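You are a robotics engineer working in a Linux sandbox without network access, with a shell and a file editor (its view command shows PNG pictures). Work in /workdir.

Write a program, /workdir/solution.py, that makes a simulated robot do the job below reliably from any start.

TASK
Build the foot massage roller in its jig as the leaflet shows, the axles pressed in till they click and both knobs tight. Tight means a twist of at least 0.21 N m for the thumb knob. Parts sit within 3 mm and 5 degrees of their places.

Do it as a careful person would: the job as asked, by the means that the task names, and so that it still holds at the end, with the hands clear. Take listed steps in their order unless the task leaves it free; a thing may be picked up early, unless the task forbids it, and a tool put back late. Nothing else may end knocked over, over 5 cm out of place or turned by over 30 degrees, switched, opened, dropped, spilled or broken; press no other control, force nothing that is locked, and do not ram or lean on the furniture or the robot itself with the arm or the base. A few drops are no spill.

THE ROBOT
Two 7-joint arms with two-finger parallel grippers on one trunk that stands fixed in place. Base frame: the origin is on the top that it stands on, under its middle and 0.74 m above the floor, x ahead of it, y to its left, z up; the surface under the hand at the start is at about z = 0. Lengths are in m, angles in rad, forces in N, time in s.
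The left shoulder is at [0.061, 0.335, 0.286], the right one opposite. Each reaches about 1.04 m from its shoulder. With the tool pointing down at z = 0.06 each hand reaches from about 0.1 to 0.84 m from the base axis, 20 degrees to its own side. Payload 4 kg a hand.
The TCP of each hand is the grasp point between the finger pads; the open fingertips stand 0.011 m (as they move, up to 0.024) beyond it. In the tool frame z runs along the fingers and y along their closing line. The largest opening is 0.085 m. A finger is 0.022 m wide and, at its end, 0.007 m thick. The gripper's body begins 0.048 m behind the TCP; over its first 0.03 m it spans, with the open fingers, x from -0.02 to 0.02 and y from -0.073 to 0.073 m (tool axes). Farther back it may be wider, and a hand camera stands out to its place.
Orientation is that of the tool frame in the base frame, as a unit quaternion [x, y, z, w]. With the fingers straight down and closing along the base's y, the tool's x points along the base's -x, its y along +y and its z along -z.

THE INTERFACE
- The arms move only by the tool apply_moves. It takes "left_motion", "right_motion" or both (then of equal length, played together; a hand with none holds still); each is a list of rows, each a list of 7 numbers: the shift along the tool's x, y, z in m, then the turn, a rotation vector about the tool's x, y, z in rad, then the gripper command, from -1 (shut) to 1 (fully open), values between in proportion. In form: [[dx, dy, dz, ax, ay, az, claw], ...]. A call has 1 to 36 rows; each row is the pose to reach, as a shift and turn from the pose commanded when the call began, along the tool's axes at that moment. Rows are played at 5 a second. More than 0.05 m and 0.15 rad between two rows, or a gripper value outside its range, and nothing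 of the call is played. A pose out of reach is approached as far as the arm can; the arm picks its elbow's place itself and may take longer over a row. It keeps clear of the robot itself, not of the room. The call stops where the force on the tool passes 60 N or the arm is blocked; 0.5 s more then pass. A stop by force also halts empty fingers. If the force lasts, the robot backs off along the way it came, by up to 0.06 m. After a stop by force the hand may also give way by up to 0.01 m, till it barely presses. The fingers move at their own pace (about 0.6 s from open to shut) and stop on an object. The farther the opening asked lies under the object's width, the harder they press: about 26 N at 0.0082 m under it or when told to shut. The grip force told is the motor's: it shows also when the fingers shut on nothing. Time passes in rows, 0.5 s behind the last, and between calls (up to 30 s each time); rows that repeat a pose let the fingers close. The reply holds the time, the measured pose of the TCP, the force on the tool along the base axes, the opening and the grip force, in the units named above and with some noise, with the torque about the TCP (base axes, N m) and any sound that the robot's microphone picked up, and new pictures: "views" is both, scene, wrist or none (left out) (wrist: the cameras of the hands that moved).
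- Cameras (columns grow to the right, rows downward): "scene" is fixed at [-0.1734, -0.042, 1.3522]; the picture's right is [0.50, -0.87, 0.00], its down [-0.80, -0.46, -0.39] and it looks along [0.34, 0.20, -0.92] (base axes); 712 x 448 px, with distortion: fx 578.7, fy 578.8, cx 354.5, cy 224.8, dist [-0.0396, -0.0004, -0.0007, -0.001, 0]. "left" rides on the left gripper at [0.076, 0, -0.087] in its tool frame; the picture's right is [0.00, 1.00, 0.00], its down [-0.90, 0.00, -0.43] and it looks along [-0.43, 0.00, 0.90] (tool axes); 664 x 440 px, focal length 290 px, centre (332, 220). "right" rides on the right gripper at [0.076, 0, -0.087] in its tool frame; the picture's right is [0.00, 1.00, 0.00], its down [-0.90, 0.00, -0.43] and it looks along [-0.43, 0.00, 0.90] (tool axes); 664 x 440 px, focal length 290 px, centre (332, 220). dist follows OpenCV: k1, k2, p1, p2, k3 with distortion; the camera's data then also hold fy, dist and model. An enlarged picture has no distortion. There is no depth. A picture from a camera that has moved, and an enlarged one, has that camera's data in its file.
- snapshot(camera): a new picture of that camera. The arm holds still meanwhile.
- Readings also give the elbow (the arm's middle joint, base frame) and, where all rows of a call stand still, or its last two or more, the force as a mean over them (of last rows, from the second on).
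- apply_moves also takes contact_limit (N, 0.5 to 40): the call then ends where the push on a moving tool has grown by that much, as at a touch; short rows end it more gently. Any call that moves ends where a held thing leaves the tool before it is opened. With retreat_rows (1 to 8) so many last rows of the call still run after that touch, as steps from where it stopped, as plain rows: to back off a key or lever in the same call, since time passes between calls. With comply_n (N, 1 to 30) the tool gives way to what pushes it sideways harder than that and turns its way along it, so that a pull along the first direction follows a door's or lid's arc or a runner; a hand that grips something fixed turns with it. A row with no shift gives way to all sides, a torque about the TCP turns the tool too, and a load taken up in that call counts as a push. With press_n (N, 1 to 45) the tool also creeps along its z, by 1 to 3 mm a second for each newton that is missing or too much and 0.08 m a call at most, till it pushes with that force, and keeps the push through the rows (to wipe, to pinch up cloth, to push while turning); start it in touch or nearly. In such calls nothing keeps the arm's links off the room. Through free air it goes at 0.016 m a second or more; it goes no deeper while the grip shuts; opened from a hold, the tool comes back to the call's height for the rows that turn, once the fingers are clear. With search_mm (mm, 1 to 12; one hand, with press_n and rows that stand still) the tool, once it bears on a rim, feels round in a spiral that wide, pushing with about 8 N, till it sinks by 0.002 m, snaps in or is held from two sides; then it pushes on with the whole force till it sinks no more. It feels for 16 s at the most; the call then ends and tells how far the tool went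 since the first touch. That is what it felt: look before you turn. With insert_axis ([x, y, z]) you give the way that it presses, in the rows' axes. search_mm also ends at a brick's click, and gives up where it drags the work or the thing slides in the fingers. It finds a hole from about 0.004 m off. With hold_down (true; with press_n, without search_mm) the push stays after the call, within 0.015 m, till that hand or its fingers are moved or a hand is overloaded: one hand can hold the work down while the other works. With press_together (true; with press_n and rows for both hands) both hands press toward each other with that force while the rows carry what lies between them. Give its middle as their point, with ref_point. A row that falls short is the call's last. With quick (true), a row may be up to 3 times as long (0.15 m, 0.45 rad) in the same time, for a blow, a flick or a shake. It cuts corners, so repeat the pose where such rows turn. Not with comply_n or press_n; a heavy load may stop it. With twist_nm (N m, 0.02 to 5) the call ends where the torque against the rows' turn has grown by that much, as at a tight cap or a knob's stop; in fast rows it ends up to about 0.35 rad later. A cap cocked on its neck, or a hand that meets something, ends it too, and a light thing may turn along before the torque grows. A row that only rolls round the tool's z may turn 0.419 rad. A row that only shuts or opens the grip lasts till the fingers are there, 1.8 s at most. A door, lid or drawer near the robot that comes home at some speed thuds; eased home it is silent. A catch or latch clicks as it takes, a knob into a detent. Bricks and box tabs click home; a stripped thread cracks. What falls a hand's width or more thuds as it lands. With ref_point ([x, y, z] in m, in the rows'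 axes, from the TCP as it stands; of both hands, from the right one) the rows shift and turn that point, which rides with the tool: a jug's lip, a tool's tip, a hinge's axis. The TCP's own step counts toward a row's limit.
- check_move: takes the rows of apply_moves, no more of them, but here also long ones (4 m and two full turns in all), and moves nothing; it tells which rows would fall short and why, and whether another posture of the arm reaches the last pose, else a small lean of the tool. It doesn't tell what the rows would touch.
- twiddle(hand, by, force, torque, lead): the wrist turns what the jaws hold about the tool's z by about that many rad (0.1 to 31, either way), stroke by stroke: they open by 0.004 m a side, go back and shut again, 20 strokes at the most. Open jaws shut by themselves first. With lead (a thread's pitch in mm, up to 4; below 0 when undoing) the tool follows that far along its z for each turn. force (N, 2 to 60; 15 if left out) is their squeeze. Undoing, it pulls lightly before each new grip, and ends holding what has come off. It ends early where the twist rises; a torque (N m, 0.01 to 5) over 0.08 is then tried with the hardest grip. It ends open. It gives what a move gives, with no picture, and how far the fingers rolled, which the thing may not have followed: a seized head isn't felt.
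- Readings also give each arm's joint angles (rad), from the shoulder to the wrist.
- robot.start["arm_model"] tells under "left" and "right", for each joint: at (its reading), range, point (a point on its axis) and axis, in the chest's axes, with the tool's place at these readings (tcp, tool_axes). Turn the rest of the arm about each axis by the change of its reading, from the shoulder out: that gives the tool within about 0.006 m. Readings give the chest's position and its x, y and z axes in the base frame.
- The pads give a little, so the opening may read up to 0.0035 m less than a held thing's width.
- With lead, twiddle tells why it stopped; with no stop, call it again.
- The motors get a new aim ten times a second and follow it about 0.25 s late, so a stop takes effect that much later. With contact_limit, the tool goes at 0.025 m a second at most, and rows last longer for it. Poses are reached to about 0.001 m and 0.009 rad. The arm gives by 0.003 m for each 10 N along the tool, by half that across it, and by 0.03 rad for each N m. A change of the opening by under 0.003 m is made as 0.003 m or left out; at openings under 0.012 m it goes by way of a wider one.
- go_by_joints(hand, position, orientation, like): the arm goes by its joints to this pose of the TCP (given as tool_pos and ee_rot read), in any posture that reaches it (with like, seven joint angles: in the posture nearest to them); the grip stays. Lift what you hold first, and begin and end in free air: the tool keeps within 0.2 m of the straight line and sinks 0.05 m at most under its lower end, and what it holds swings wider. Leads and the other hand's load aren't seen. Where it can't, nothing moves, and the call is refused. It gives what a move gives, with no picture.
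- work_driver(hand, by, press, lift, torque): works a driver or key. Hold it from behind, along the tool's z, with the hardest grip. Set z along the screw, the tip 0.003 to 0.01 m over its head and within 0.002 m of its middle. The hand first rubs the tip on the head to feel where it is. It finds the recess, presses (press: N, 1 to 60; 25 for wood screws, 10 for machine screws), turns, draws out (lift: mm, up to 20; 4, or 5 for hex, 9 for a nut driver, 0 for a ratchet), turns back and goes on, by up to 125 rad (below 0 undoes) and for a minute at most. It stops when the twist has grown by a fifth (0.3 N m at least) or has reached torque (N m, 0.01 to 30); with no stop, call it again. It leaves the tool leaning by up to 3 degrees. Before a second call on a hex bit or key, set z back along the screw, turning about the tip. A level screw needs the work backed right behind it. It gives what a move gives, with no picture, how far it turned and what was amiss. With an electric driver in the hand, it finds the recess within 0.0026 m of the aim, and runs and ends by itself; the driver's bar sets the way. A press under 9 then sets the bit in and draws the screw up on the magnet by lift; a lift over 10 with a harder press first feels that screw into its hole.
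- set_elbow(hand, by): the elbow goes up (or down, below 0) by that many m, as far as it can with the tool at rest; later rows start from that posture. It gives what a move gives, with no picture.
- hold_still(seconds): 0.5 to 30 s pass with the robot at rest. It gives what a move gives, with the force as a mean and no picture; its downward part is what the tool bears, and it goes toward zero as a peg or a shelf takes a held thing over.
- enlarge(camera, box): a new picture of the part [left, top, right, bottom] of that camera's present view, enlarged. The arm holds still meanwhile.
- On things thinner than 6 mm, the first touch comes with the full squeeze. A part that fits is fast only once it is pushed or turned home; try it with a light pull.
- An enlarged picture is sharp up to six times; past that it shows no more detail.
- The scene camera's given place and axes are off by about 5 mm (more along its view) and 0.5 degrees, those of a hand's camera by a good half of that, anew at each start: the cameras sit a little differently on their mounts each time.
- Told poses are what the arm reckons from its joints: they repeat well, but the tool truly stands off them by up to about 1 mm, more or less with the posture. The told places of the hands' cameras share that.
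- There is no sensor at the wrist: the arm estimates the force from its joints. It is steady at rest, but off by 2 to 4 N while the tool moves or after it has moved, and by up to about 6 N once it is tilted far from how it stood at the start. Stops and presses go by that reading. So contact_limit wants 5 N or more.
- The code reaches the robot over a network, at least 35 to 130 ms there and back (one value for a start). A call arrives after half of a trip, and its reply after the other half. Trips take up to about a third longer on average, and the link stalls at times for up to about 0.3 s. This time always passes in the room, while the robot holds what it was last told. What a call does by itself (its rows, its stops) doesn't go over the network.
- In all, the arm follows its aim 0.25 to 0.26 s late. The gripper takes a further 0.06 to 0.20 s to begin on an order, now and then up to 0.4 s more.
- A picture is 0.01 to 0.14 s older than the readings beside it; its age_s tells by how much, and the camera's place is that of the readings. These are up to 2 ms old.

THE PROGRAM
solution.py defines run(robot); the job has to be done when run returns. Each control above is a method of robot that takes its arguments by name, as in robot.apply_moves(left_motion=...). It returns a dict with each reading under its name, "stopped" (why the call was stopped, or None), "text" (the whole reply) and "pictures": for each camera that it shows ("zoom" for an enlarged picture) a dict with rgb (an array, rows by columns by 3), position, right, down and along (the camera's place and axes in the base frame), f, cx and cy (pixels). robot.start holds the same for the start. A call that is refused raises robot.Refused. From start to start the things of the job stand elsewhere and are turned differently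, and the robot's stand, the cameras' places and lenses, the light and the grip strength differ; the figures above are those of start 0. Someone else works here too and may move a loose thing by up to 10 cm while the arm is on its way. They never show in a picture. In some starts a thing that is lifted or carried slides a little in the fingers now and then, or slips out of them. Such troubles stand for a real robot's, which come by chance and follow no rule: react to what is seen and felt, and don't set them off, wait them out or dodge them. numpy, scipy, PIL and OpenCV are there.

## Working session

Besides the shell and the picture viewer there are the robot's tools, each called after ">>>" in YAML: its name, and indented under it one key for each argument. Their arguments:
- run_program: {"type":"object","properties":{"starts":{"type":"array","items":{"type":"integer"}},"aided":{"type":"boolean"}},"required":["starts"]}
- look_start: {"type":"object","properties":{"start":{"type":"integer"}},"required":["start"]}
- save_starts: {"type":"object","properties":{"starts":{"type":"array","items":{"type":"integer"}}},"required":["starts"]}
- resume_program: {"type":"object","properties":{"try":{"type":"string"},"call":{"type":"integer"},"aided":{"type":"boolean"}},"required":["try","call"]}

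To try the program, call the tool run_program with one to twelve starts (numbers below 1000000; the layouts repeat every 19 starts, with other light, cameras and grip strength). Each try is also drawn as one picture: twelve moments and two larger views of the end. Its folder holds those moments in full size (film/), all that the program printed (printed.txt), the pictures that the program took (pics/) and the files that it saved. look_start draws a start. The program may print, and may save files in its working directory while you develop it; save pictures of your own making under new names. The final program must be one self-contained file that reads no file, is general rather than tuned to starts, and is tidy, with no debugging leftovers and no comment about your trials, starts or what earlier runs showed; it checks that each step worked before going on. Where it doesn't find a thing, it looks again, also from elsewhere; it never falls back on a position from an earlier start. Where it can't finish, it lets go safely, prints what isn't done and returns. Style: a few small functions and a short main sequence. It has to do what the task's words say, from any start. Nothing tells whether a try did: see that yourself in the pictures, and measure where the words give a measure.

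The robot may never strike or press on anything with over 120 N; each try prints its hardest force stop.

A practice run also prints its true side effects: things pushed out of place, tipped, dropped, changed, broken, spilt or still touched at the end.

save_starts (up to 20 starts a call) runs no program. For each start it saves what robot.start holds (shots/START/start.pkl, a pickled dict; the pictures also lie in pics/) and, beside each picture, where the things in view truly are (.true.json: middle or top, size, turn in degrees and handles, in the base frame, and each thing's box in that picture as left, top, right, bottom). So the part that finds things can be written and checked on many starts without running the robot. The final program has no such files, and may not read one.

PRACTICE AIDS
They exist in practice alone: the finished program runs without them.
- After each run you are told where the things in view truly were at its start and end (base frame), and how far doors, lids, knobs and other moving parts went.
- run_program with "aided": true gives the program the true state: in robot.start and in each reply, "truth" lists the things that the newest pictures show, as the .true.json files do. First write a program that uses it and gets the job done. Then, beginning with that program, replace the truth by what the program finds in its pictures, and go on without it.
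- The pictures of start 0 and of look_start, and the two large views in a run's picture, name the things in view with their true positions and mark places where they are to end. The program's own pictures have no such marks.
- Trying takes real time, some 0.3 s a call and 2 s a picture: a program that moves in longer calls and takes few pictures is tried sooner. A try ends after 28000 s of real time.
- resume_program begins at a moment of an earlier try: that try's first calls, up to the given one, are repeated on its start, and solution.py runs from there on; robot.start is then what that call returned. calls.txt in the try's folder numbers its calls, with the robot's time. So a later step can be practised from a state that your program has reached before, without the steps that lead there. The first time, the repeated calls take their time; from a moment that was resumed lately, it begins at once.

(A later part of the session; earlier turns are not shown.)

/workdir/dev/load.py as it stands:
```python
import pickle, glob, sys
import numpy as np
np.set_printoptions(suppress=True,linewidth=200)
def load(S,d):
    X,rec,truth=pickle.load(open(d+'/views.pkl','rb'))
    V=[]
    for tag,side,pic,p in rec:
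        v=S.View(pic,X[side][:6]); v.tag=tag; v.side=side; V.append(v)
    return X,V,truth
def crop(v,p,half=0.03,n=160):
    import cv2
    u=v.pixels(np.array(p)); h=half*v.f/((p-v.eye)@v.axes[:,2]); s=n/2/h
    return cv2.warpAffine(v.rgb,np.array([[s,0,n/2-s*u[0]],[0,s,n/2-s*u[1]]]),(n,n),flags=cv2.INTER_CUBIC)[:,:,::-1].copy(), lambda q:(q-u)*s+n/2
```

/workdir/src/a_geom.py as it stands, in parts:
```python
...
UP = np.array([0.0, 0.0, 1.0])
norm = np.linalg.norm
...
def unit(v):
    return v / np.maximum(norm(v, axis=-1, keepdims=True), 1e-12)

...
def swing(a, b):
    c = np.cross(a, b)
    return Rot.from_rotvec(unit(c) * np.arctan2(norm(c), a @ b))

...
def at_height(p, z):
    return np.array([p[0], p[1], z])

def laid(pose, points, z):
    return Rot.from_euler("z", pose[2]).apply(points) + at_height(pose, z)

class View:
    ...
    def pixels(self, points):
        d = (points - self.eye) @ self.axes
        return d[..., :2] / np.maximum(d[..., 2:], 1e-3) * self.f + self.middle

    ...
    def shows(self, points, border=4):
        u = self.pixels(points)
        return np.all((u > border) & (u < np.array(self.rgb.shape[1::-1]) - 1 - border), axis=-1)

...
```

View /workdir/dev/m.png

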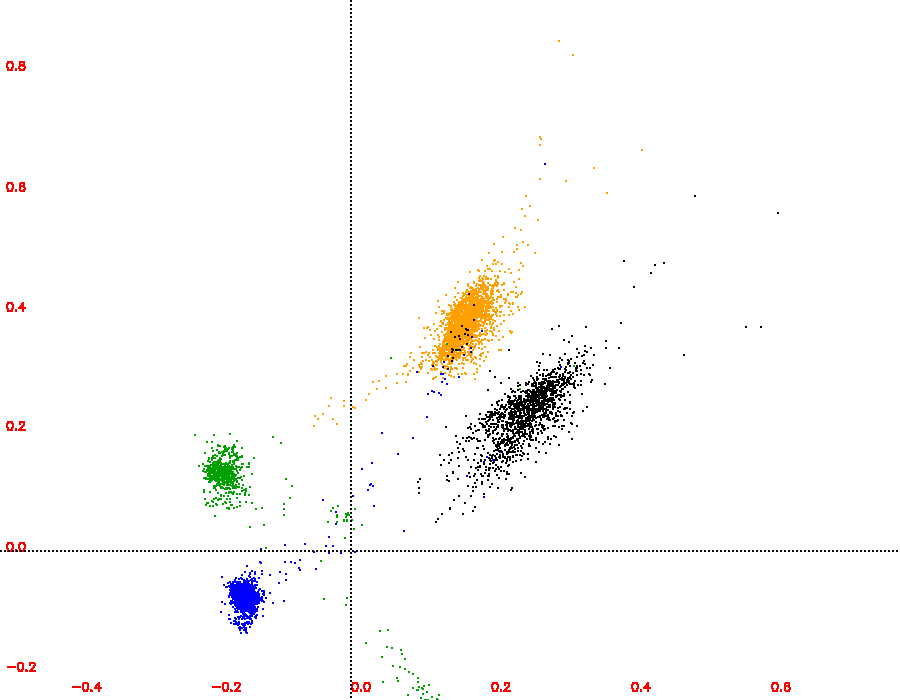

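```bash
cd /workdir; cat > src/b_see.py <<'E'
from a_geom import *
PROFILES = {  # (height, radius) of the rings whose hull is the part's outline, mirrored about its middle
    "studded roller": [(0.0177, 0.0145), (0.0125, 0.0200)],
    "ribbed roller": [(0.0133, 0.0135), (0.0085, 0.0180)],
    "knob": [(0.011, 0.0138), (0.007, 0.015)],
    "sleeve": [(0.055, 0.0097)],
}
def disc(radius):
    return cv2.getStructuringElement(cv2.MORPH_ELLIPSE, (2 * max(1, round(radius)) + 1,) * 2)

def tones(view, gain):
    scale = view.f / view.eye[2]
    log = np.log(cv2.GaussianBlur(view.rgb.astype(np.float32), (0, 0), 0.8) * gain + 4)
    red, yellow = log[..., 0] - log[..., 1], log[..., 1] - log[..., 2]
    pale = (red > 0) & (yellow > np.maximum(0.18, 1.4 * red + 0.04))
    dark = (red > 0.05) & (yellow > 0.02) & ~pale
    view.ground = red < -0.08
    view.depth = {}
    for tone, mask in (("pale", pale), ("dark", dark)):
        mask = cv2.morphologyEx(mask.astype(np.uint8), cv2.MORPH_OPEN, disc(0.0008 * scale))
        mask = cv2.morphologyEx(mask, cv2.MORPH_CLOSE, disc(0.004 * scale))
        _, labels, stats, _ = cv2.connectedComponentsWithStats(1 - mask)
        mask[stats[labels, cv2.CC_STAT_AREA] < (0.025 * scale) ** 2] = 1
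        inside, outside = (cv2.distanceTransform(m, cv2.DIST_L2, 5) for m in (mask, 1 - mask))
        view.depth[tone] = cv2.GaussianBlur(inside - outside + 0.5 - mask, (0, 0), 1)

def sample(view, image, points):
    u = view.pixels(points)
    return ndimage.map_coordinates(image, [u[..., 1], u[..., 0]], order=1, mode="nearest")

TURN = np.linspace(0, 2 * np.pi, 33)
def outline(shape, middle, axis, eye):
    h, r = np.array(PROFILES[shape]).T
    ray = unit(middle - eye)
    n = np.outer(np.cos(TURN), unit(np.array([-ray[2], 0, ray[0]])))
    n = n + np.outer(np.sin(TURN), np.cross(ray, n[0])) - ray * r.max() / norm(middle - eye)
    along = n @ axis
    across = n - np.outer(along, axis)
    k = np.argmax(np.outer(abs(along), h) + np.outer(norm(across, axis=1), r), axis=1)
    corners = middle + np.outer(np.sign(along) * h[k], axis) + unit(across) * r[k, None]
    run = np.r_[0, np.cumsum(norm(np.diff(corners, axis=0), axis=1))]
    at = np.linspace(0, run[-1], 48, endpoint=False)
    return np.column_stack([np.interp(at, run, c) for c in corners.T])

def in_sight(view, point):
    d = (point - view.eye) @ view.axes
    return view.shows(point, 0.012 * view.f / view.eye[2]) & ((d[..., 1] < 0.1 * d[..., 2]) | (abs(d[..., 0]) < 0.28 * d[..., 2]) & (d[..., 1] < 0.55 * d[..., 2]))

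def fit_outline(views, tone, shape, middle, axis):
    frame = swing(UP, axis).as_matrix()

    def pose(x):
        return middle + x[:3] / 1000, unit(frame @ [x[3] / 20, x[4] / 20, 1])

    def misses(x):
        m, a = pose(x)
        return np.concatenate([(sample(v, v.depth[tone], outline(shape, m, a, v.eye)) + BIAS[tone]) * 1000 * ((m - v.eye) @ v.axes[:, 2]) / v.f for v in views])

    x = np.zeros(5)
    for scale in (8, 6, 4, 3, 2, 2, 1.5, 1.5, 1.5, 1.5):
        r = misses(x)
        jac = np.column_stack([misses(x + d) - r for d in np.eye(5) * 0.3]) / 0.3
        w = 1 / (1 + (r / scale) ** 2) ** 2
        x -= np.linalg.solve(jac.T * w @ jac + 0.5 * np.eye(5), jac.T * w @ r)
    r = misses(x)
    return np.minimum(abs(r), 3).mean(), *pose(x), np.median(r)
BIAS={'pale':0,'dark':0.5}
def seeds(views, low, high):
    grid = np.stack(np.meshgrid(*(np.arange(a, b, 0.002) for a, b in zip(low, high)), 0.018, indexing="ij"), -1)[:, :, 0]
    sight = np.array([in_sight(v, grid) for v in views])
    wood = {t: np.array([sample(v, v.depth[t], grid) > -1 for v in views]) & sight for t in ("pale", "dark")}
    ground = np.array([sample(v, v.ground.astype(np.float32), grid) > 0.5 for v in views]) & sight & ~wood["pale"] & ~wood["dark"]
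    for tone, votes in wood.items():
        solid = (votes.sum(0) >= np.maximum(2, 0.5 * sight.sum(0))) & ~ground.any(0)
        thick = ndimage.gaussian_filter(ndimage.distance_transform_edt(solid), 1) * 0.002
        for p in grid[(thick == ndimage.maximum_filter(thick, 11)) & (thick > 0.006) & (thick < 0.03)]:
            yield tone, p
E
cat > dev/t4.py <<'E'
import sys; sys.path[:0]=['src','dev']
import b_see as S, cv2, time
from load import *
mode=sys.argv[1]
for st in (0,1,6,7):
    X,V,T=load(S,f'runs/009_start{st}')
    for side in ('right','left'):
        jig=X[side][6:9]; sg=1 if side=='left' else -1
        g=S.laid(jig,np.array([[0.08,y,0] for y in np.linspace(-0.12,0.12,30)]),0.014)
        b=np.median(np.vstack([v.rgb[tuple(v.pixels(g[v.shows(g)]).astype(int).T[::-1])] for v in V if v.tag=='cal' and v.side==side]),axis=0)
        gain=np.array([0.86,1,1.08])/b*b[1]
        W=[v for v in V if v.side==side and v.tag=='wide']; Z=[v for v in V if v.side==side and v.tag==mode]
        for v in set(W+Z): S.tones(v,gain)
        ys=sorted([jig[1]+sg*0.125,jig[1]+sg*0.46])
        t0=time.time()
        for tone,p in S.seeds(W,[0.05,ys[0]],[jig[0]+0.25,ys[1]]):
            vs=[v for v in Z if S.in_sight(v,p)]
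            if not vs: continue
            res=[]
            for shape in S.PROFILES:
                if tone=='pale' and 'roller' not in shape: continue
                h=S.PROFILES[shape][0][0]
                res.append(min([(*S.fit_outline(vs,tone,shape,S.at_height(p,0.01+(h if a[2] else 0.012)),S.unit(np.array(a,float))),shape) for a in ([0,0,1],[1,0,0],[0,1,0],[1,1,0],[1,-1,0])],key=lambda r:r[0]))
            res.sort(key=lambda r:r[0]); c,m,a,med,shape=res[0]
            t=min(T,key=lambda t:np.linalg.norm(m-t['centre'])); e=(m-t['centre'])*1000
            print(st,len(vs),tone,shape[:7],f'{c:.2f} {res[1][0]:.2f} med {med:.1f} tilt {np.degrees(np.arccos(abs(a[2]))):.0f}',*((t['tilt'],'' if shape in t['name'] else 'WRONG',e.round(1)) if np.linalg.norm(e)<15 else ('?',m.round(3))))
E
time python3 dev/t4.py wide
```

```text
0 3 pale ribbed  2.63 2.70 med -10.3 tilt 80 ? [ 0.28  -0.14   0.002]
0 3 pale ribbed  2.55 2.76 med -10.6 tilt 84 ? [ 0.277 -0.066  0.009]
0 3 pale ribbed  2.49 2.63 med -11.4 tilt 76 ? [0.275 0.004 0.004]
0 3 dark knob 0.91 1.91 med -0.6 tilt 14 ? [ 0.207 -0.015  0.019]
0 3 dark knob 1.23 1.99 med -0.8 tilt 12 ? [ 0.238 -0.176  0.018]
0 3 dark sleeve 0.68 1.98 med -0.4 tilt 0 0  [ 0.8  1.3 -2.7]
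0 3 dark sleeve 1.23 2.21 med -0.7 tilt 2 0  [ 1.9  2.6 -2.6]
0 3 pale ribbed  0.78 1.36 med 0.4 tilt 2 0 WRONG [-0.1 -0.2  3.6]
0 3 pale ribbed  1.15 1.25 med 0.5 tilt 9 31  [0.2 1.9 4.3]
0 3 pale ribbed  0.59 1.17 med 0.2 tilt 3 0 WRONG [-1.1 -0.3  3.1]
0 3 pale ribbed  0.57 1.28 med 0.2 tilt 11 0  [-1.3  0.1  2.3]
0 3 pale ribbed  0.65 1.53 med -0.2 tilt 7 0 WRONG [-0.4  0.9  3.3]
0 3 pale ribbed  0.66 1.61 med 0.1 tilt 4 0 WRONG [ 0.4 -0.   3.7]
0 3 dark sleeve 1.87 2.21 med 4.8 tilt 87 ? [0.143 0.63  0.005]
0 3 dark sleeve 2.00 2.21 med 7.9 tilt 87 ? [0.161 0.63  0.005]
0 3 dark sleeve 2.01 2.34 med 7.1 tilt 86 ? [0.182 0.631 0.004]
0 3 dark sleeve 2.03 2.38 med 6.7 tilt 87 ? [0.186 0.63  0.004]
0 3 dark sleeve 2.08 2.38 med 7.1 tilt 87 ? [0.213 0.632 0.001]
0 3 dark sleeve 2.08 2.37 med 7.1 tilt 87 ? [0.213 0.632 0.001]
0 3 dark sleeve 2.08 2.38 med 7.1 tilt 88 ? [0.213 0.632 0.001]
0 3 dark sleeve 2.08 2.40 med 6.8 tilt 88 ? [0.213 0.632 0.001]
0 3 dark sleeve 2.20 2.39 med 5.6 tilt 89 ? [0.225 0.633 0.   ]
0 3 dark sleeve 2.31 2.39 med 6.3 tilt 82 ? [0.228 0.633 0.001]
0 3 dark sleeve 2.14 2.38 med 4.5 tilt 87 ? [0.228 0.633 0.   ]
0 3 dark sleeve 2.10 2.41 med 3.3 tilt 89 ? [0.229 0.63  0.003]
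0 3 dark sleeve 2.24 2.41 med 5.0 tilt 85 ? [0.228 0.631 0.003]
0 3 dark ribbed  0.41 1.48 med -0.2 tilt 5 0  [-1.   0.1  1.5]
0 3 dark sleeve 2.18 2.40 med 4.4 tilt 88 ? [0.228 0.631 0.002]
0 3 dark sleeve 2.36 2.41 med 5.4 tilt 81 ? [0.232 0.633 0.001]
0 3 dark sleeve 2.23 2.39 med 4.9 tilt 90 ? [0.24  0.632 0.   ]
0 3 dark knob 2.42 2.43 med 11.3 tilt 89 ? [0.227 0.635 0.003]
0 3 dark sleeve 2.39 2.41 med 4.9 tilt 85 ? [0.244 0.633 0.001]
0 3 dark sleeve 2.40 2.53 med 6.7 tilt 82 ? [0.245 0.634 0.001]
0 3 dark ribbed  1.06 1.16 med -1.0 tilt 6 0 WRONG [-0.8  0.2  0.9]
0 3 dark sleeve 2.22 2.46 med 3.9 tilt 89 ? [ 0.246  0.633 -0.001]
0 3 dark sleeve 2.24 2.46 med 4.1 tilt 89 ? [ 0.246  0.633 -0.001]
0 3 dark sleeve 2.20 2.46 med 4.0 tilt 89 ? [ 0.246  0.633 -0.001]
0 3 dark sleeve 2.20 2.44 med 3.7 tilt 90 ? [ 0.246  0.632 -0.   ]
0 3 dark sleeve 2.31 2.42 med 4.1 tilt 88 ? [ 0.25   0.634 -0.002]
0 3 dark sleeve 2.28 2.40 med 4.4 tilt 85 ? [ 0.256  0.635 -0.004]
0 3 dark knob 2.30 2.32 med 6.6 tilt 89 ? [0.265 0.635 0.003]
0 3 dark knob 2.27 2.34 med 6.1 tilt 89 ? [0.266 0.635 0.002]
0 3 dark sleeve 2.12 2.27 med 14.9 tilt 12 ? [0.25  0.632 0.049]
0 3 dark knob 2.25 2.31 med 4.2 tilt 85 ? [ 0.268  0.635 -0.001]
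0 3 dark sleeve 2.18 2.24 med 17.4 tilt 10 ? [0.266 0.633 0.053]
0 3 dark knob 2.22 2.23 med 4.1 tilt 84 ? [0.271 0.634 0.001]
0 3 dark knob 2.24 2.26 med 4.6 tilt 88 ? [0.27  0.634 0.002]
0 3 dark knob 2.24 2.25 med 4.6 tilt 87 ? [0.271 0.634 0.002]
0 3 dark knob 2.24 2.34 med 4.9 tilt 88 ? [0.271 0.634 0.001]
0 3 dark knob 2.31 2.33 med 5.5 tilt 87 ? [0.276 0.634 0.002]
0 3 dark knob 2.23 2.31 med 2.8 tilt 86 ? [0.284 0.634 0.   ]
0 3 dark knob 2.22 2.26 med 2.8 tilt 86 ? [ 0.284  0.635 -0.   ]
0 3 dark knob 2.23 2.26 med 2.5 tilt 85 ? [ 0.285  0.635 -0.001]
0 3 dark knob 2.22 2.25 med 3.6 tilt 88 ? [0.284 0.634 0.001]
0 3 dark knob 2.21 2.27 med 3.3 tilt 89 ? [0.284 0.634 0.002]
0 3 dark knob 2.22 2.26 med 3.2 tilt 88 ? [0.284 0.634 0.002]
0 3 dark knob 2.24 2.31 med 4.1 tilt 89 ? [ 0.286  0.635 -0.   ]
0 3 dark knob 2.25 2.27 med 3.7 tilt 89 ? [ 0.286  0.636 -0.   ]
0 3 dark sleeve 2.27 2.35 med 4.6 tilt 82 ? [ 0.299  0.639 -0.01 ]
0 3 dark sleeve 2.23 2.31 med 4.7 tilt 80 ? [ 0.302  0.64  -0.01 ]
0 3 dark sleeve 2.24 2.30 med 4.5 tilt 82 ? [ 0.303  0.639 -0.01 ]
0 3 dark sleeve 2.26 2.37 med 4.5 tilt 83 ? [ 0.307  0.64  -0.01 ]
0 3 dark sleeve 2.34 2.36 med 5.2 tilt 89 ? [ 0.308  0.641 -0.009]
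0 3 dark ribbed  0.53 1.67 med -0.0 tilt 3 0  [-1.1  0.4  0.4]
0 3 dark sleeve 2.23 2.43 med 4.5 tilt 83 ? [ 0.309  0.641 -0.011]
0 3 dark sleeve 2.22 2.43 med 4.6 tilt 83 ? [ 0.309  0.641 -0.011]
0 3 dark sleeve 2.24 2.41 med 4.3 tilt 81 ? [ 0.311  0.641 -0.011]
0 3 dark sleeve 2.23 2.35 med 4.7 tilt 80 ? [ 0.314  0.641 -0.012]
0 3 dark knob 2.25 2.26 med 4.5 tilt 77 ? [0.312 0.636 0.008]
0 3 dark sleeve 2.27 2.28 med 5.4 tilt 76 ? [ 0.318  0.642 -0.012]
0 3 dark knob 2.25 2.30 med 5.8 tilt 76 ? [ 0.32   0.642 -0.005]
0 3 dark knob 2.23 2.31 med 5.9 tilt 79 ? [ 0.321  0.643 -0.007]
0 3 dark knob 2.21 2.31 med 6.3 tilt 81 ? [ 0.321  0.644 -0.007]
0 3 dark knob 2.18 2.31 med 5.9 tilt 82 ? [ 0.321  0.643 -0.007]
0 3 dark knob 2.19 2.31 med 6.1 tilt 82 ? [ 0.321  0.643 -0.006]
0 3 dark knob 2.19 2.30 med 6.1 tilt 82 ? [ 0.321  0.643 -0.006]
0 3 dark knob 2.19 2.37 med 6.4 tilt 82 ? [ 0.321  0.643 -0.005]
0 3 dark ribbed  2.35 2.40 med 4.2 tilt 89 ? [0.327 0.641 0.   ]
0 3 dark knob 2.38 2.41 med 5.5 tilt 87 ? [ 0.338  0.643 -0.004]
0 3 dark knob 2.36 2.37 med 5.5 tilt 87 ? [ 0.339  0.643 -0.004]
0 3 dark knob 2.36 2.39 med 5.9 tilt 87 ? [ 0.341  0.644 -0.004]
0 3 dark knob 2.34 2.38 med 9.5 tilt 6 ? [ 0.349  0.651 -0.012]
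0 3 dark knob 2.35 2.39 med 9.2 tilt 7 ? [ 0.35   0.65  -0.011]
0 3 dark knob 2.34 2.38 med 9.4 tilt 1 ? [ 0.349  0.651 -0.012]
0 3 dark knob 2.32 2.37 med 8.3 tilt 89 ? [ 0.35   0.649 -0.012]
0 3 dark knob 2.25 2.35 med 8.5 tilt 90 ? [ 0.353  0.651 -0.017]
0 3 dark knob 2.24 2.34 med 10.0 tilt 75 ? [ 0.355  0.652 -0.013]
0 3 dark knob 2.22 2.35 med 10.0 tilt 75 ? [ 0.355  0.652 -0.014]
0 3 dark knob 2.29 2.35 med 10.7 tilt 75 ? [ 0.354  0.652 -0.011]
0 3 dark knob 2.23 2.34 med 10.0 tilt 75 ? [ 0.355  0.652 -0.014]
0 3 dark knob 2.16 2.33 med 9.4 tilt 76 ? [ 0.356  0.652 -0.016]
0 2 dark ribbed  1.96 2.26 med 4.6 tilt 69 ? [0.392 0.634 0.01 ]
0 3 dark ribbed  0.55 1.47 med -0.2 tilt 7 0 WRONG [-1.1  0.   1.7]
1 3 pale ribbed  2.50 2.62 med -10.7 tilt 86 ? [0.32  0.002 0.011]
1 3 pale ribbed  2.53 2.73 med -11.0 tilt 78 ? [ 0.33  -0.145 -0.005]
1 3 pale ribbed  2.56 2.73 med -10.2 tilt 82 ? [ 0.335 -0.078  0.007]
1 3 dark knob 1.13 1.76 med -0.6 tilt 19 ? [ 0.156 -0.019  0.006]
1 3 dark knob 0.95 1.94 med -0.5 tilt 13 ? [ 0.213 -0.167  0.019]
1 3 dark sleeve 0.63 2.00 med -0.4 tilt 0 0  [ 0.5  1.8 -1.1]
1 3 dark sleeve 1.14 2.20 med -0.7 tilt 1 0  [ 0.8  2.4 -1.3]
1 3 pale ribbed  0.70 1.31 med 0.5 tilt 1 0 WRONG [-0.2 -0.7  1.7]
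1 3 pale studded 0.85 1.36 med -0.4 tilt 14 27  [-0.5  0.6  0.8]
1 3 pale ribbed  0.40 1.69 med -0.1 tilt 2 0  [-0.2 -0.  -0.1]
1 3 pale ribbed  0.38 1.50 med 0.1 tilt 4 0 WRONG [-0.7  0.3  1.3]
1 3 pale ribbed  0.44 1.43 med -0.0 tilt 2 0  [-0.8  0.8  1.3]
1 3 pale ribbed  0.53 1.63 med -0.1 tilt 9 0 WRONG [0.5 0.8 1.6]
1 2 dark sleeve 1.78 2.23 med 9.4 tilt 89 ? [0.048 0.629 0.004]
1 2 dark sleeve 1.79 2.15 med 9.5 tilt 89 ? [0.049 0.629 0.004]
1 2 dark sleeve 1.77 2.15 med 9.1 tilt 89 ? [0.054 0.629 0.004]
1 2 dark sleeve 1.77 2.14 med 9.1 tilt 89 ? [0.055 0.629 0.004]
1 2 dark sleeve 1.78 2.13 med 9.0 tilt 89 ? [0.055 0.629 0.004]
1 2 dark sleeve 1.79 2.14 med 9.1 tilt 88 ? [0.058 0.629 0.004]
1 2 dark sleeve 1.78 2.11 med 9.3 tilt 89 ? [0.06  0.629 0.004]
1 2 dark sleeve 1.78 2.11 med 9.3 tilt 89 ? [0.06  0.629 0.004]
1 2 dark sleeve 1.79 2.14 med 9.4 tilt 89 ? [0.061 0.629 0.004]
1 2 dark sleeve 1.79 2.15 med 9.8 tilt 89 ? [0.066 0.629 0.004]
1 2 dark sleeve 1.80 2.16 med 9.4 tilt 89 ? [0.071 0.629 0.004]
1 2 dark sleeve 1.79 2.10 med 9.4 tilt 89 ? [0.072 0.629 0.004]
1 2 dark sleeve 1.79 2.09 med 9.4 tilt 89 ? [0.073 0.629 0.005]
1 2 dark sleeve 1.80 2.09 med 9.5 tilt 89 ? [0.075 0.629 0.005]
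1 2 dark sleeve 1.78 2.10 med 9.4 tilt 89 ? [0.078 0.629 0.005]
1 2 dark sleeve 1.76 2.12 med 8.2 tilt 89 ? [0.083 0.629 0.004]
1 2 dark sleeve 1.76 2.09 med 8.1 tilt 89 ? [0.084 0.629 0.005]
1 2 dark sleeve 1.76 2.10 med 8.0 tilt 89 ? [0.084 0.629 0.005]
1 2 dark sleeve 1.77 2.07 med 7.5 tilt 89 ? [0.085 0.629 0.005]
1 2 dark sleeve 1.79 2.09 med 6.3 tilt 90 ? [0.089 0.629 0.005]
1 2 dark sleeve 1.79 2.11 med 5.7 tilt 90 ? [0.091 0.629 0.005]
1 2 dark sleeve 1.79 2.11 med 5.7 tilt 89 ? [0.094 0.629 0.005]
1 2 dark sleeve 1.79 2.11 med 5.7 tilt 89 ? [0.094 0.629 0.005]
1 2 dark sleeve 1.79 2.13 med 5.7 tilt 89 ? [0.094 0.629 0.005]
1 2 dark sleeve 1.79 2.10 med 5.7 tilt 89 ? [0.094 0.629 0.005]
1 2 dark sleeve 1.79 2.11 med 5.7 tilt 89 ? [0.094 0.629 0.005]
1 2 dark sleeve 1.79 2.12 med 5.7 tilt 89 ? [0.094 0.629 0.005]
1 2 dark sleeve 1.81 2.12 med 5.7 tilt 88 ? [0.095 0.629 0.006]
1 2 dark sleeve 1.84 2.13 med 5.3 tilt 88 ? [0.097 0.629 0.006]
1 2 dark sleeve 1.80 2.14 med 5.7 tilt 87 ? [0.095 0.629 0.005]
1 2 dark sleeve 1.83 2.13 med 5.7 tilt 86 ? [0.095 0.629 0.006]
1 2 dark sleeve 1.90 2.11 med 4.8 tilt 86 ? [0.099 0.629 0.006]
1 2 dark sleeve 1.98 2.11 med 4.3 tilt 82 ? [0.103 0.629 0.006]
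1 2 dark knob 2.11 2.13 med 9.9 tilt 70 ? [0.116 0.629 0.011]
1 2 dark knob 2.12 2.18 med 10.2 tilt 70 ? [0.116 0.628 0.012]
1 2 dark knob 2.12 2.21 med 10.3 tilt 70 ? [0.119 0.628 0.012]
1 2 dark knob 2.17 2.21 med 10.8 tilt 73 ? [0.127 0.628 0.014]
1 2 dark knob 2.11 2.22 med 9.8 tilt 72 ? [0.13  0.628 0.012]
1 2 dark knob 2.09 2.26 med 9.5 tilt 69 ? [0.13  0.629 0.011]
1 2 dark knob 2.09 2.18 med 9.5 tilt 70 ? [0.13  0.629 0.011]
1 2 dark knob 2.09 2.23 med 9.5 tilt 70 ? [0.13  0.628 0.012]
1 2 dark knob 2.10 2.26 med 9.5 tilt 70 ? [0.131 0.628 0.012]
1 2 dark knob 2.13 2.18 med 8.8 tilt 71 ? [0.133 0.628 0.013]
1 2 dark knob 2.12 2.26 med 7.9 tilt 72 ? [0.138 0.628 0.015]
1 2 dark ribbed  1.06 1.45 med -0.0 tilt 61 90 WRONG [-1.6 -2.1 -0.6]
1 3 dark knob 2.23 2.29 med 10.8 tilt 89 ? [0.206 0.631 0.011]
1 3 dark knob 2.27 2.31 med 11.2 tilt 85 ? [0.218 0.631 0.007]
1 3 dark knob 2.30 2.30 med 11.0 tilt 85 ? [0.223 0.631 0.008]
1 3 dark knob 2.30 2.33 med 11.4 tilt 85 ? [0.231 0.631 0.007]
1 3 dark ribbed  0.36 1.31 med 0.2 tilt 3 0  [-0.3 -0.8  0.6]
1 3 dark knob 2.28 2.32 med 10.9 tilt 85 ? [0.231 0.631 0.007]
1 3 dark sleeve 2.12 2.30 med 4.4 tilt 85 ? [0.227 0.63  0.004]
1 3 dark sleeve 2.04 2.31 med 5.4 tilt 87 ? [0.237 0.63  0.001]
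1 3 dark sleeve 2.03 2.35 med 5.4 tilt 90 ? [0.24  0.63  0.001]
1 3 dark sleeve 2.07 2.34 med 5.6 tilt 89 ? [0.24  0.629 0.003]
1 3 dark sleeve 2.01 2.38 med 6.4 tilt 87 ? [0.242 0.631 0.001]
1 3 dark sleeve 2.01 2.39 med 6.4 tilt 87 ? [0.242 0.631 0.001]
1 3 dark sleeve 2.02 2.39 med 6.5 tilt 88 ? [0.243 0.631 0.   ]
1 3 dark sleeve 2.06 2.40 med 6.5 tilt 90 ? [0.244 0.63  0.001]
1 3 dark sleeve 2.04 2.41 med 7.1 tilt 88 ? [0.246 0.631 0.   ]
1 3 dark sleeve 2.06 2.42 med 7.0 tilt 89 ? [0.248 0.631 0.001]
1 3 dark sleeve 2.06 2.41 med 7.7 tilt 89 ? [0.253 0.631 0.   ]
1 3 dark sleeve 2.08 2.40 med 6.5 tilt 89 ? [0.254 0.63  0.002]
1 3 dark sleeve 2.07 2.44 med 7.5 tilt 88 ? [0.255 0.631 0.001]
1 3 dark sleeve 2.07 2.45 med 7.1 tilt 90 ? [0.262 0.631 0.001]
1 3 dark sleeve 2.07 2.39 med 7.1 tilt 90 ? [0.262 0.631 0.001]
1 3 dark sleeve 2.08 2.39 med 7.3 tilt 88 ? [0.265 0.631 0.   ]
1 3 dark sleeve 2.12 2.38 med 6.8 tilt 86 ? [ 0.27   0.632 -0.   ]
1 3 dark sleeve 2.12 2.38 med 6.8 tilt 86 ? [ 0.27   0.632 -0.   ]
1 3 dark sleeve 2.12 2.38 med 6.8 tilt 86 ? [ 0.27   0.632 -0.   ]
1 3 dark sleeve 2.15 2.41 med 7.1 tilt 86 ? [ 0.274  0.632 -0.   ]
1 3 dark sleeve 2.15 2.39 med 7.1 tilt 86 ? [ 0.275  0.632 -0.   ]
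1 3 dark sleeve 2.15 2.38 med 7.0 tilt 87 ? [ 0.275  0.632 -0.   ]
1 3 dark sleeve 2.19 2.41 med 5.6 tilt 87 ? [ 0.283  0.632 -0.   ]
1 3 dark sleeve 2.22 2.39 med 4.9 tilt 88 ? [ 0.285  0.632 -0.001]
1 3 dark sleeve 2.26 2.40 med 5.5 tilt 89 ? [ 0.288  0.633 -0.001]
1 3 dark sleeve 2.26 2.40 med 5.5 tilt 89 ? [ 0.288  0.633 -0.001]
1 3 dark sleeve 2.25 2.38 med 6.2 tilt 87 ? [ 0.292  0.634 -0.002]
1 3 dark sleeve 2.23 2.39 med 4.0 tilt 76 ? [0.283 0.63  0.004]
1 3 dark sleeve 2.28 2.38 med 7.0 tilt 83 ? [ 0.297  0.635 -0.004]
1 3 dark sleeve 2.28 2.40 med 6.9 tilt 83 ? [ 0.298  0.635 -0.004]
1 3 dark sleeve 2.27 2.43 med 7.2 tilt 82 ? [ 0.302  0.636 -0.005]
1 3 dark sleeve 2.26 2.43 med 6.3 tilt 86 ? [ 0.304  0.635 -0.003]
1 3 dark sleeve 2.26 2.43 med 6.8 tilt 83 ? [ 0.307  0.636 -0.005]
1 3 dark sleeve 2.25 2.43 med 6.5 tilt 83 ? [ 0.308  0.636 -0.005]
1 3 dark sleeve 2.25 2.42 med 6.6 tilt 83 ? [ 0.308  0.636 -0.005]
1 3 dark sleeve 2.25 2.41 med 5.9 tilt 85 ? [ 0.309  0.635 -0.004]
1 3 dark sleeve 2.24 2.43 med 5.8 tilt 86 ? [ 0.31   0.635 -0.004]
1 3 dark sleeve 2.27 2.40 med 6.4 tilt 83 ? [ 0.312  0.636 -0.005]
1 3 dark knob 2.40 2.46 med 10.3 tilt 87 ? [ 0.32   0.639 -0.001]
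1 3 dark knob 2.40 2.46 med 10.3 tilt 87 ? [ 0.32   0.64  -0.001]
1 3 dark knob 2.40 2.45 med 10.3 tilt 87 ? [ 0.32   0.639 -0.001]
1 3 dark sleeve 2.40 2.43 med 8.8 tilt 86 ? [ 0.325  0.639 -0.005]
1 3 dark knob 2.39 2.41 med 9.3 tilt 35 ? [0.324 0.637 0.002]
1 3 dark ribbed  2.40 2.40 med 9.4 tilt 13 ? [0.325 0.634 0.015]
1 3 dark knob 2.33 2.38 med 8.6 tilt 40 ? [0.324 0.636 0.005]
1 3 dark sleeve 2.37 2.49 med 9.1 tilt 84 ? [ 0.331  0.64  -0.008]
1 3 dark sleeve 2.37 2.45 med 8.8 tilt 83 ? [ 0.332  0.64  -0.008]
1 3 dark sleeve 2.35 2.46 med 6.1 tilt 83 ? [ 0.334  0.638 -0.006]
1 3 dark sleeve 2.39 2.45 med 7.9 tilt 81 ? [ 0.336  0.64  -0.009]
1 3 dark sleeve 2.41 2.48 med 7.9 tilt 86 ? [ 0.339  0.637 -0.002]
1 3 dark sleeve 2.43 2.47 med 18.7 tilt 2 ? [0.342 0.636 0.054]
1 3 dark sleeve 2.46 2.48 med 9.0 tilt 86 ? [ 0.344  0.64  -0.005]
1 3 dark sleeve 2.45 2.46 med 18.7 tilt 2 ? [0.341 0.636 0.054]
1 3 dark ribbed  2.39 2.41 med 6.3 tilt 79 ? [0.345 0.638 0.004]
1 3 dark knob 2.35 2.38 med 7.2 tilt 82 ? [0.348 0.64  0.   ]
1 3 dark knob 2.34 2.38 med 7.1 tilt 82 ? [0.348 0.64  0.   ]
1 3 dark knob 2.34 2.37 med 5.1 tilt 81 ? [0.351 0.637 0.005]
1 3 dark knob 2.34 2.40 med 7.1 tilt 80 ? [ 0.348  0.64  -0.   ]
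1 3 dark ribbed  2.34 2.35 med 6.4 tilt 85 ? [0.359 0.641 0.003]
1 3 dark ribbed  2.34 2.37 med 3.9 tilt 90 ? [0.361 0.637 0.007]
1 3 dark ribbed  0.34 1.44 med 0.2 tilt 1 0  [-0.3  0.2  0.6]
1 3 dark ribbed  2.33 2.35 med 3.3 tilt 83 ? [0.363 0.638 0.004]
1 3 dark ribbed  2.31 2.32 med 3.2 tilt 79 ? [0.364 0.638 0.003]
1 3 dark knob 2.31 2.34 med 4.1 tilt 83 ? [ 0.368  0.643 -0.006]
1 3 dark knob 2.22 2.31 med 4.0 tilt 80 ? [ 0.371  0.643 -0.006]
1 3 dark knob 2.17 2.30 med 3.8 tilt 82 ? [ 0.374  0.642 -0.005]
1 3 dark knob 2.16 2.28 med 4.1 tilt 85 ? [ 0.374  0.642 -0.004]
1 3 dark knob 2.16 2.27 med 4.3 tilt 87 ? [ 0.374  0.642 -0.005]
1 3 dark knob 2.16 2.24 med 4.3 tilt 87 ? [ 0.374  0.642 -0.005]
1 3 dark knob 2.16 2.25 med 3.8 tilt 86 ? [ 0.374  0.642 -0.005]
1 3 dark knob 2.21 2.26 med 5.6 tilt 6 ? [ 0.374  0.642 -0.002]
1 3 dark studded 2.27 2.27 med 5.0 tilt 78 ? [ 0.382  0.643 -0.001]
1 3 dark ribbed  2.29 2.29 med 5.3 tilt 88 ? [ 0.384  0.645 -0.006]
1 3 dark ribbed  2.29 2.29 med 4.8 tilt 71 ? [ 0.384  0.642 -0.002]
1 3 dark studded 2.28 2.29 med 5.1 tilt 77 ? [ 0.383  0.644 -0.002]
1 3 dark studded 2.30 2.32 med 5.1 tilt 83 ? [0.387 0.644 0.   ]
1 3 dark ribbed  2.31 2.31 med 5.8 tilt 88 ? [ 0.385  0.645 -0.006]
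1 3 dark studded 2.29 2.30 med 3.5 tilt 67 ? [ 0.397  0.644 -0.002]
1 3 dark studded 2.27 2.30 med 4.0 tilt 87 ? [0.401 0.643 0.   ]
1 3 dark studded 2.25 2.32 med 4.3 tilt 89 ? [0.402 0.644 0.001]
1 3 dark studded 2.24 2.34 med 4.5 tilt 88 ? [0.403 0.644 0.001]
1 3 dark ribbed  0.53 1.64 med 0.3 tilt 3 0 WRONG [-0.6  0.3  1. ]
6 3 pale ribbed  2.53 2.60 med -9.3 tilt 89 ? [ 0.331 -0.342 -0.   ]
6 3 pale ribbed  2.46 2.73 med -10.8 tilt 87 ? [ 0.33  -0.275 -0.008]
6 3 pale ribbed  2.54 2.66 med -10.2 tilt 87 ? [ 0.321 -0.202  0.011]
6 3 dark knob 1.24 1.84 med -0.8 tilt 15 ? [ 0.163 -0.373  0.006]
6 3 dark knob 0.84 2.00 med -0.6 tilt 5 ? [ 0.284 -0.219  0.022]
6 3 dark sleeve 0.58 2.05 med -0.4 tilt 1 0  [ 0.2 -0.9 -0.9]
6 3 pale ribbed  1.04 1.04 med 0.7 tilt 2 0 WRONG [-0.2 -0.9  5.2]
6 3 pale ribbed  0.73 1.48 med 0.0 tilt 1 0 WRONG [-1.   0.   2.9]
6 3 pale ribbed  0.56 1.57 med -0.3 tilt 6 0  [-0.9  0.3  1.4]
6 3 pale ribbed  2.37 2.39 med -1.3 tilt 82 ? [0.339 0.431 0.031]
6 3 pale ribbed  0.68 1.64 med 0.0 tilt 1 0 WRONG [-0.9  0.7  0.1]
6 3 pale studded 2.18 2.24 med -0.6 tilt 13 ? [0.397 0.435 0.022]
6 3 pale ribbed  2.24 2.25 med -0.4 tilt 90 ? [0.407 0.434 0.035]
6 3 pale ribbed  0.40 1.66 med -0.1 tilt 4 0 WRONG [-0.8  0.4  0.8]
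6 3 pale ribbed  2.14 2.20 med -0.0 tilt 87 ? [0.443 0.436 0.011]
6 3 pale ribbed  0.35 1.69 med -0.1 tilt 3 0  [-1.   0.6  0.2]
6 2 dark ribbed  0.49 1.41 med -0.3 tilt 15 0  [-1.3 -0.6  0.3]
6 3 dark ribbed  1.07 1.49 med 0.4 tilt 59 90 WRONG [-2.3 -0.9  1.7]
6 3 dark sleeve 1.97 2.30 med 7.7 tilt 89 ? [0.22  0.43  0.002]
6 3 dark sleeve 2.00 2.30 med 7.2 tilt 89 ? [0.224 0.43  0.002]
6 3 dark sleeve 2.00 2.30 med 6.8 tilt 89 ? [0.226 0.43  0.002]
6 3 dark sleeve 1.98 2.30 med 6.7 tilt 88 ? [0.231 0.43  0.002]
6 3 dark sleeve 1.98 2.32 med 6.3 tilt 88 ? [0.231 0.43  0.002]
6 3 dark sleeve 1.98 2.32 med 6.6 tilt 88 ? [0.231 0.43  0.002]
6 3 dark sleeve 1.99 2.30 med 6.4 tilt 90 ? [0.234 0.43  0.003]
6 3 dark sleeve 2.03 2.32 med 7.2 tilt 89 ? [0.239 0.431 0.002]
6 3 dark sleeve 2.08 2.32 med 8.0 tilt 87 ? [0.245 0.431 0.002]
6 3 dark sleeve 2.09 2.31 med 7.0 tilt 88 ? [0.249 0.431 0.002]
6 3 dark sleeve 2.10 2.35 med 6.3 tilt 87 ? [0.253 0.431 0.002]
6 3 dark sleeve 2.11 2.33 med 6.4 tilt 87 ? [0.254 0.431 0.002]
6 3 dark sleeve 2.10 2.31 med 6.3 tilt 87 ? [0.254 0.431 0.002]
6 3 dark sleeve 2.09 2.31 med 6.0 tilt 88 ? [0.254 0.431 0.002]
6 3 dark sleeve 2.07 2.28 med 5.8 tilt 87 ? [0.255 0.43  0.004]
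6 3 dark sleeve 2.07 2.39 med 6.4 tilt 87 ? [0.255 0.43  0.004]
6 3 dark sleeve 2.07 2.40 med 5.3 tilt 86 ? [0.255 0.43  0.004]
6 3 dark sleeve 2.12 2.41 med 4.9 tilt 87 ? [0.263 0.431 0.003]
6 3 dark sleeve 2.28 2.43 med 6.2 tilt 84 ? [0.267 0.432 0.004]
6 3 dark knob 2.43 2.44 med 11.0 tilt 86 ? [0.257 0.432 0.007]
6 3 dark sleeve 2.15 2.46 med 5.6 tilt 84 ? [ 0.266  0.433 -0.   ]
6 3 dark sleeve 2.15 2.41 med 5.3 tilt 84 ? [ 0.27   0.433 -0.001]
6 3 dark sleeve 2.15 2.47 med 4.8 tilt 85 ? [0.271 0.433 0.   ]
6 3 dark sleeve 2.26 2.45 med 5.6 tilt 85 ? [ 0.277  0.434 -0.001]
6 3 dark sleeve 2.48 2.50 med 9.9 tilt 84 ? [ 0.285  0.439 -0.002]
6 3 dark sleeve 2.42 2.45 med 8.6 tilt 88 ? [0.284 0.436 0.001]
6 3 dark knob 2.45 2.46 med 11.8 tilt 90 ? [0.286 0.435 0.01 ]
6 3 dark sleeve 2.44 2.46 med 9.5 tilt 78 ? [ 0.287  0.439 -0.004]
6 3 dark ribbed  2.44 2.44 med 12.8 tilt 88 ? [0.29  0.44  0.004]
6 3 dark knob 2.43 2.44 med 11.9 tilt 66 ? [ 0.293  0.442 -0.005]
6 3 dark knob 2.43 2.46 med 12.4 tilt 90 ? [0.293 0.439 0.003]
6 3 dark knob 2.43 2.46 med 11.7 tilt 63 ? [ 0.293  0.442 -0.006]
6 3 dark knob 2.43 2.46 med 11.7 tilt 64 ? [ 0.293  0.443 -0.006]
6 3 dark knob 2.43 2.46 med 12.1 tilt 62 ? [ 0.293  0.443 -0.006]
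6 3 dark knob 2.43 2.43 med 12.0 tilt 63 ? [ 0.294  0.443 -0.007]
6 3 dark sleeve 2.42 2.43 med 9.7 tilt 76 ? [ 0.299  0.441 -0.003]
6 3 dark knob 2.48 2.49 med 12.2 tilt 80 ? [ 0.295  0.444 -0.007]
6 3 dark knob 2.47 2.48 med 5.8 tilt 88 ? [0.305 0.434 0.007]
6 3 dark knob 2.51 2.55 med 11.9 tilt 8 ? [ 0.296  0.442 -0.001]
6 3 dark sleeve 2.44 2.54 med 9.4 tilt 83 ? [ 0.314  0.442 -0.004]
6 3 dark studded 2.39 2.44 med 9.4 tilt 85 ? [ 0.318  0.446 -0.001]
6 3 dark studded 2.33 2.45 med 8.9 tilt 81 ? [ 0.318  0.445 -0.   ]
6 3 dark ribbed  2.27 2.31 med 8.1 tilt 85 ? [ 0.324  0.451 -0.012]
6 3 dark ribbed  2.27 2.30 med 7.7 tilt 85 ? [ 0.324  0.451 -0.012]
6 3 dark ribbed  2.28 2.30 med 6.4 tilt 86 ? [ 0.325  0.448 -0.008]
6 3 dark ribbed  2.27 2.28 med 7.7 tilt 87 ? [ 0.324  0.451 -0.011]
6 3 dark ribbed  0.33 1.44 med 0.1 tilt 2 0  [-1.1  0.2  0.6]
6 3 dark knob 2.27 2.34 med 6.0 tilt 76 ? [ 0.406  0.444 -0.003]
6 3 dark knob 2.23 2.25 med 6.4 tilt 18 ? [ 0.406  0.444 -0.004]
6 3 dark ribbed  0.66 1.54 med 0.1 tilt 5 0 WRONG [-1.   0.4  3.5]
7 3 pale ribbed  2.66 2.68 med -11.6 tilt 60 ? [ 0.158 -0.089 -0.001]
7 3 pale ribbed  2.54 2.63 med -11.7 tilt 73 ? [ 0.326 -0.153  0.016]
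7 3 pale ribbed  2.49 2.76 med -10.1 tilt 78 ? [ 0.331 -0.071 -0.005]
7 3 pale ribbed  2.44 2.64 med -10.4 tilt 89 ? [0.322 0.002 0.013]
7 3 dark knob 0.95 1.84 med -0.6 tilt 26 ? [ 0.154 -0.09   0.014]
7 3 dark knob 1.03 1.73 med -0.7 tilt 20 ? [ 0.155 -0.017  0.007]
7 3 dark sleeve 0.55 2.03 med -0.3 tilt 0 0  [ 0.4  1.  -0.8]
7 3 dark sleeve 1.13 2.24 med -0.6 tilt 1 0  [ 1.1  1.4 -0.5]
7 3 pale ribbed  0.81 1.24 med 0.5 tilt 2 0 WRONG [0.4 0.6 3.8]
7 3 pale ribbed  0.62 1.53 med 0.2 tilt 3 0 WRONG [-1.1  1.   3. ]
7 3 pale ribbed  0.63 1.86 med -0.5 tilt 3 0  [-0.7  0.9 -0.6]
7 3 pale ribbed  0.44 1.83 med -0.3 tilt 2 0 WRONG [-0.9  1.1  1.5]
7 3 pale ribbed  0.54 1.52 med 0.0 tilt 4 0  [0.1 0.6 0.9]
7 3 pale ribbed  0.63 1.72 med -0.4 tilt 4 0 WRONG [0.2 0.4 1.3]
7 2 dark sleeve 1.78 2.12 med 9.3 tilt 89 ? [0.049 0.631 0.005]
7 2 dark sleeve 1.78 2.12 med 9.5 tilt 89 ? [0.05  0.631 0.005]
7 2 dark sleeve 1.78 2.13 med 9.6 tilt 90 ? [0.052 0.631 0.006]
7 2 dark sleeve 1.79 2.11 med 9.5 tilt 89 ? [0.055 0.631 0.005]
7 2 dark sleeve 1.79 2.10 med 9.2 tilt 90 ? [0.058 0.631 0.005]
7 2 dark sleeve 1.78 2.14 med 9.1 tilt 90 ? [0.06  0.631 0.005]
7 2 dark sleeve 1.78 2.10 med 9.2 tilt 89 ? [0.061 0.631 0.005]
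7 2 dark sleeve 1.78 2.13 med 9.2 tilt 89 ? [0.061 0.631 0.006]
7 2 dark sleeve 1.79 2.12 med 9.4 tilt 90 ? [0.063 0.631 0.006]
7 2 dark sleeve 1.79 2.12 med 9.6 tilt 89 ? [0.067 0.631 0.006]
7 2 dark sleeve 1.80 2.12 med 9.7 tilt 90 ? [0.069 0.631 0.006]
7 2 dark sleeve 1.80 2.13 med 9.4 tilt 89 ? [0.072 0.631 0.006]
7 2 dark sleeve 1.79 2.13 med 9.4 tilt 89 ? [0.073 0.631 0.006]
7 2 dark sleeve 1.81 2.13 med 9.3 tilt 90 ? [0.075 0.631 0.006]
7 2 dark sleeve 1.81 2.12 med 9.3 tilt 90 ? [0.076 0.631 0.006]
7 2 dark sleeve 1.79 2.12 med 9.4 tilt 89 ? [0.078 0.631 0.006]
7 2 dark sleeve 1.79 2.15 med 9.5 tilt 89 ? [0.079 0.631 0.006]
7 2 dark sleeve 1.79 2.11 med 9.6 tilt 90 ? [0.084 0.631 0.006]
7 2 dark sleeve 1.79 2.11 med 9.4 tilt 90 ? [0.086 0.631 0.006]
7 2 dark sleeve 1.79 2.14 med 9.1 tilt 90 ? [0.089 0.631 0.006]
7 2 dark sleeve 1.79 2.10 med 9.1 tilt 90 ? [0.09  0.631 0.006]
7 2 dark sleeve 1.78 2.11 med 9.2 tilt 89 ? [0.09  0.631 0.006]
7 2 dark sleeve 1.78 2.14 med 9.3 tilt 89 ? [0.091 0.631 0.006]
7 2 dark sleeve 1.78 2.12 med 9.4 tilt 90 ? [0.095 0.631 0.006]
7 2 dark sleeve 1.77 2.12 med 9.2 tilt 90 ? [0.098 0.631 0.006]
7 2 dark sleeve 1.78 2.12 med 9.2 tilt 90 ? [0.099 0.631 0.006]
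7 2 dark sleeve 1.78 2.14 med 9.2 tilt 90 ? [0.101 0.631 0.006]
7 2 dark sleeve 1.78 2.14 med 9.1 tilt 90 ? [0.103 0.631 0.006]
7 2 dark sleeve 1.79 2.11 med 9.2 tilt 90 ? [0.105 0.631 0.006]
7 2 dark sleeve 1.78 2.12 med 9.3 tilt 90 ? [0.108 0.631 0.006]
7 2 dark sleeve 1.78 2.12 med 9.1 tilt 90 ? [0.11  0.631 0.006]
7 2 dark sleeve 1.77 2.11 med 9.1 tilt 90 ? [0.112 0.631 0.006]
7 2 dark sleeve 1.77 2.11 med 9.1 tilt 90 ? [0.112 0.631 0.006]
7 2 dark sleeve 1.78 2.11 med 9.2 tilt 90 ? [0.113 0.631 0.006]
7 2 dark sleeve 1.79 2.08 med 9.3 tilt 90 ? [0.116 0.631 0.006]
7 2 dark sleeve 1.79 2.08 med 9.3 tilt 90 ? [0.12  0.631 0.006]
7 2 dark sleeve 1.78 2.15 med 9.3 tilt 90 ? [0.123 0.631 0.006]
7 2 dark sleeve 1.78 2.08 med 9.4 tilt 90 ? [0.124 0.631 0.006]
7 2 dark sleeve 1.78 2.08 med 9.4 tilt 90 ? [0.124 0.631 0.006]
7 2 dark sleeve 1.78 2.21 med 9.5 tilt 90 ? [0.125 0.631 0.006]
7 2 dark sleeve 1.78 2.08 med 9.3 tilt 90 ? [0.129 0.631 0.006]
7 2 dark sleeve 1.78 2.07 med 9.3 tilt 90 ? [0.13  0.631 0.006]
7 2 dark sleeve 1.79 2.08 med 9.3 tilt 90 ? [0.131 0.631 0.006]
7 2 dark sleeve 1.78 2.08 med 9.4 tilt 90 ? [0.136 0.631 0.006]
7 2 dark sleeve 1.78 2.09 med 9.4 tilt 90 ? [0.137 0.631 0.006]
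7 2 dark sleeve 1.79 2.07 med 9.3 tilt 90 ? [0.138 0.631 0.006]
7 2 dark sleeve 1.80 2.10 med 9.4 tilt 90 ? [0.14  0.631 0.006]
7 2 dark sleeve 1.80 2.14 med 9.4 tilt 89 ? [0.141 0.631 0.006]
7 2 dark sleeve 1.80 2.10 med 9.5 tilt 89 ? [0.141 0.63  0.006]
7 2 dark sleeve 1.82 2.11 med 9.6 tilt 89 ? [0.144 0.63  0.006]
7 2 dark sleeve 1.83 2.11 med 9.7 tilt 89 ? [0.146 0.63  0.006]
7 2 dark sleeve 1.83 2.11 med 9.7 tilt 89 ? [0.146 0.63  0.006]
7 2 dark sleeve 1.84 2.11 med 9.7 tilt 89 ? [0.148 0.63  0.006]
7 2 dark sleeve 1.86 2.14 med 10.8 tilt 89 ? [0.152 0.63  0.006]
7 2 dark sleeve 1.86 2.15 med 10.8 tilt 89 ? [0.152 0.63  0.006]
7 2 dark sleeve 1.86 2.15 med 10.8 tilt 89 ? [0.152 0.63  0.006]
7 2 dark sleeve 1.86 2.17 med 10.8 tilt 89 ? [0.153 0.63  0.006]
7 2 dark sleeve 1.88 2.14 med 11.6 tilt 89 ? [0.155 0.63  0.006]
7 2 dark sleeve 1.90 2.13 med 12.2 tilt 89 ? [0.156 0.63  0.006]
7 2 dark sleeve 1.91 2.12 med 12.5 tilt 89 ? [0.157 0.63  0.006]
7 2 dark ribbed  1.15 1.52 med 0.5 tilt 13 90 WRONG [-0.2  0.3  3.7]
7 2 dark sleeve 1.93 2.19 med 13.3 tilt 89 ? [0.16  0.63  0.007]
7 2 dark sleeve 1.98 2.14 med 14.6 tilt 89 ? [0.163 0.63  0.007]
7 2 dark sleeve 1.99 2.14 med 15.6 tilt 88 ? [0.165 0.63  0.007]
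7 2 dark sleeve 2.04 2.17 med 16.9 tilt 89 ? [0.169 0.63  0.007]
7 2 dark sleeve 2.04 2.16 med 17.1 tilt 89 ? [0.169 0.63  0.007]
7 2 dark sleeve 2.05 2.17 med 17.5 tilt 88 ? [0.171 0.63  0.007]
7 2 dark sleeve 2.09 2.16 med 17.7 tilt 88 ? [0.174 0.63  0.007]
7 2 dark sleeve 2.10 2.18 med 17.2 tilt 87 ? [0.175 0.63  0.007]
7 2 dark sleeve 2.16 2.21 med 18.3 tilt 87 ? [0.18  0.63  0.007]
7 2 dark sleeve 2.16 2.22 med 18.2 tilt 86 ? [0.181 0.629 0.008]
7 2 dark sleeve 2.21 2.33 med 17.3 tilt 86 ? [0.186 0.629 0.008]
7 2 dark sleeve 2.21 2.24 med 17.1 tilt 86 ? [0.187 0.629 0.008]
7 2 dark knob 2.23 2.25 med 12.6 tilt 75 ? [0.191 0.628 0.017]
7 2 dark knob 2.23 2.26 med 12.7 tilt 75 ? [0.191 0.628 0.017]
7 2 dark knob 2.24 2.27 med 13.0 tilt 75 ? [0.191 0.628 0.017]
7 3 dark knob 2.35 2.45 med 12.0 tilt 84 ? [0.19  0.633 0.01 ]
7 3 dark sleeve 2.07 2.35 med 15.3 tilt 6 ? [0.198 0.629 0.053]
7 3 dark sleeve 2.32 2.35 med 14.9 tilt 82 ? [0.19  0.631 0.004]
7 3 dark sleeve 2.28 2.35 med 14.4 tilt 81 ? [0.195 0.631 0.003]
7 3 dark sleeve 2.28 2.35 med 14.3 tilt 81 ? [0.195 0.631 0.002]
7 3 dark ribbed  1.19 1.64 med 0.2 tilt 3 0  [-0.1  1.2  2.7]
7 3 dark ribbed  0.56 1.52 med -0.1 tilt 7 0 WRONG [-0.5  0.5  2.5]
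7 3 dark ribbed  0.37 1.42 med -0.2 tilt 1 0  [-0.9  0.7  1.4]
real	4m34.254s
user	4m32.516s
sys	0m0.303s
```

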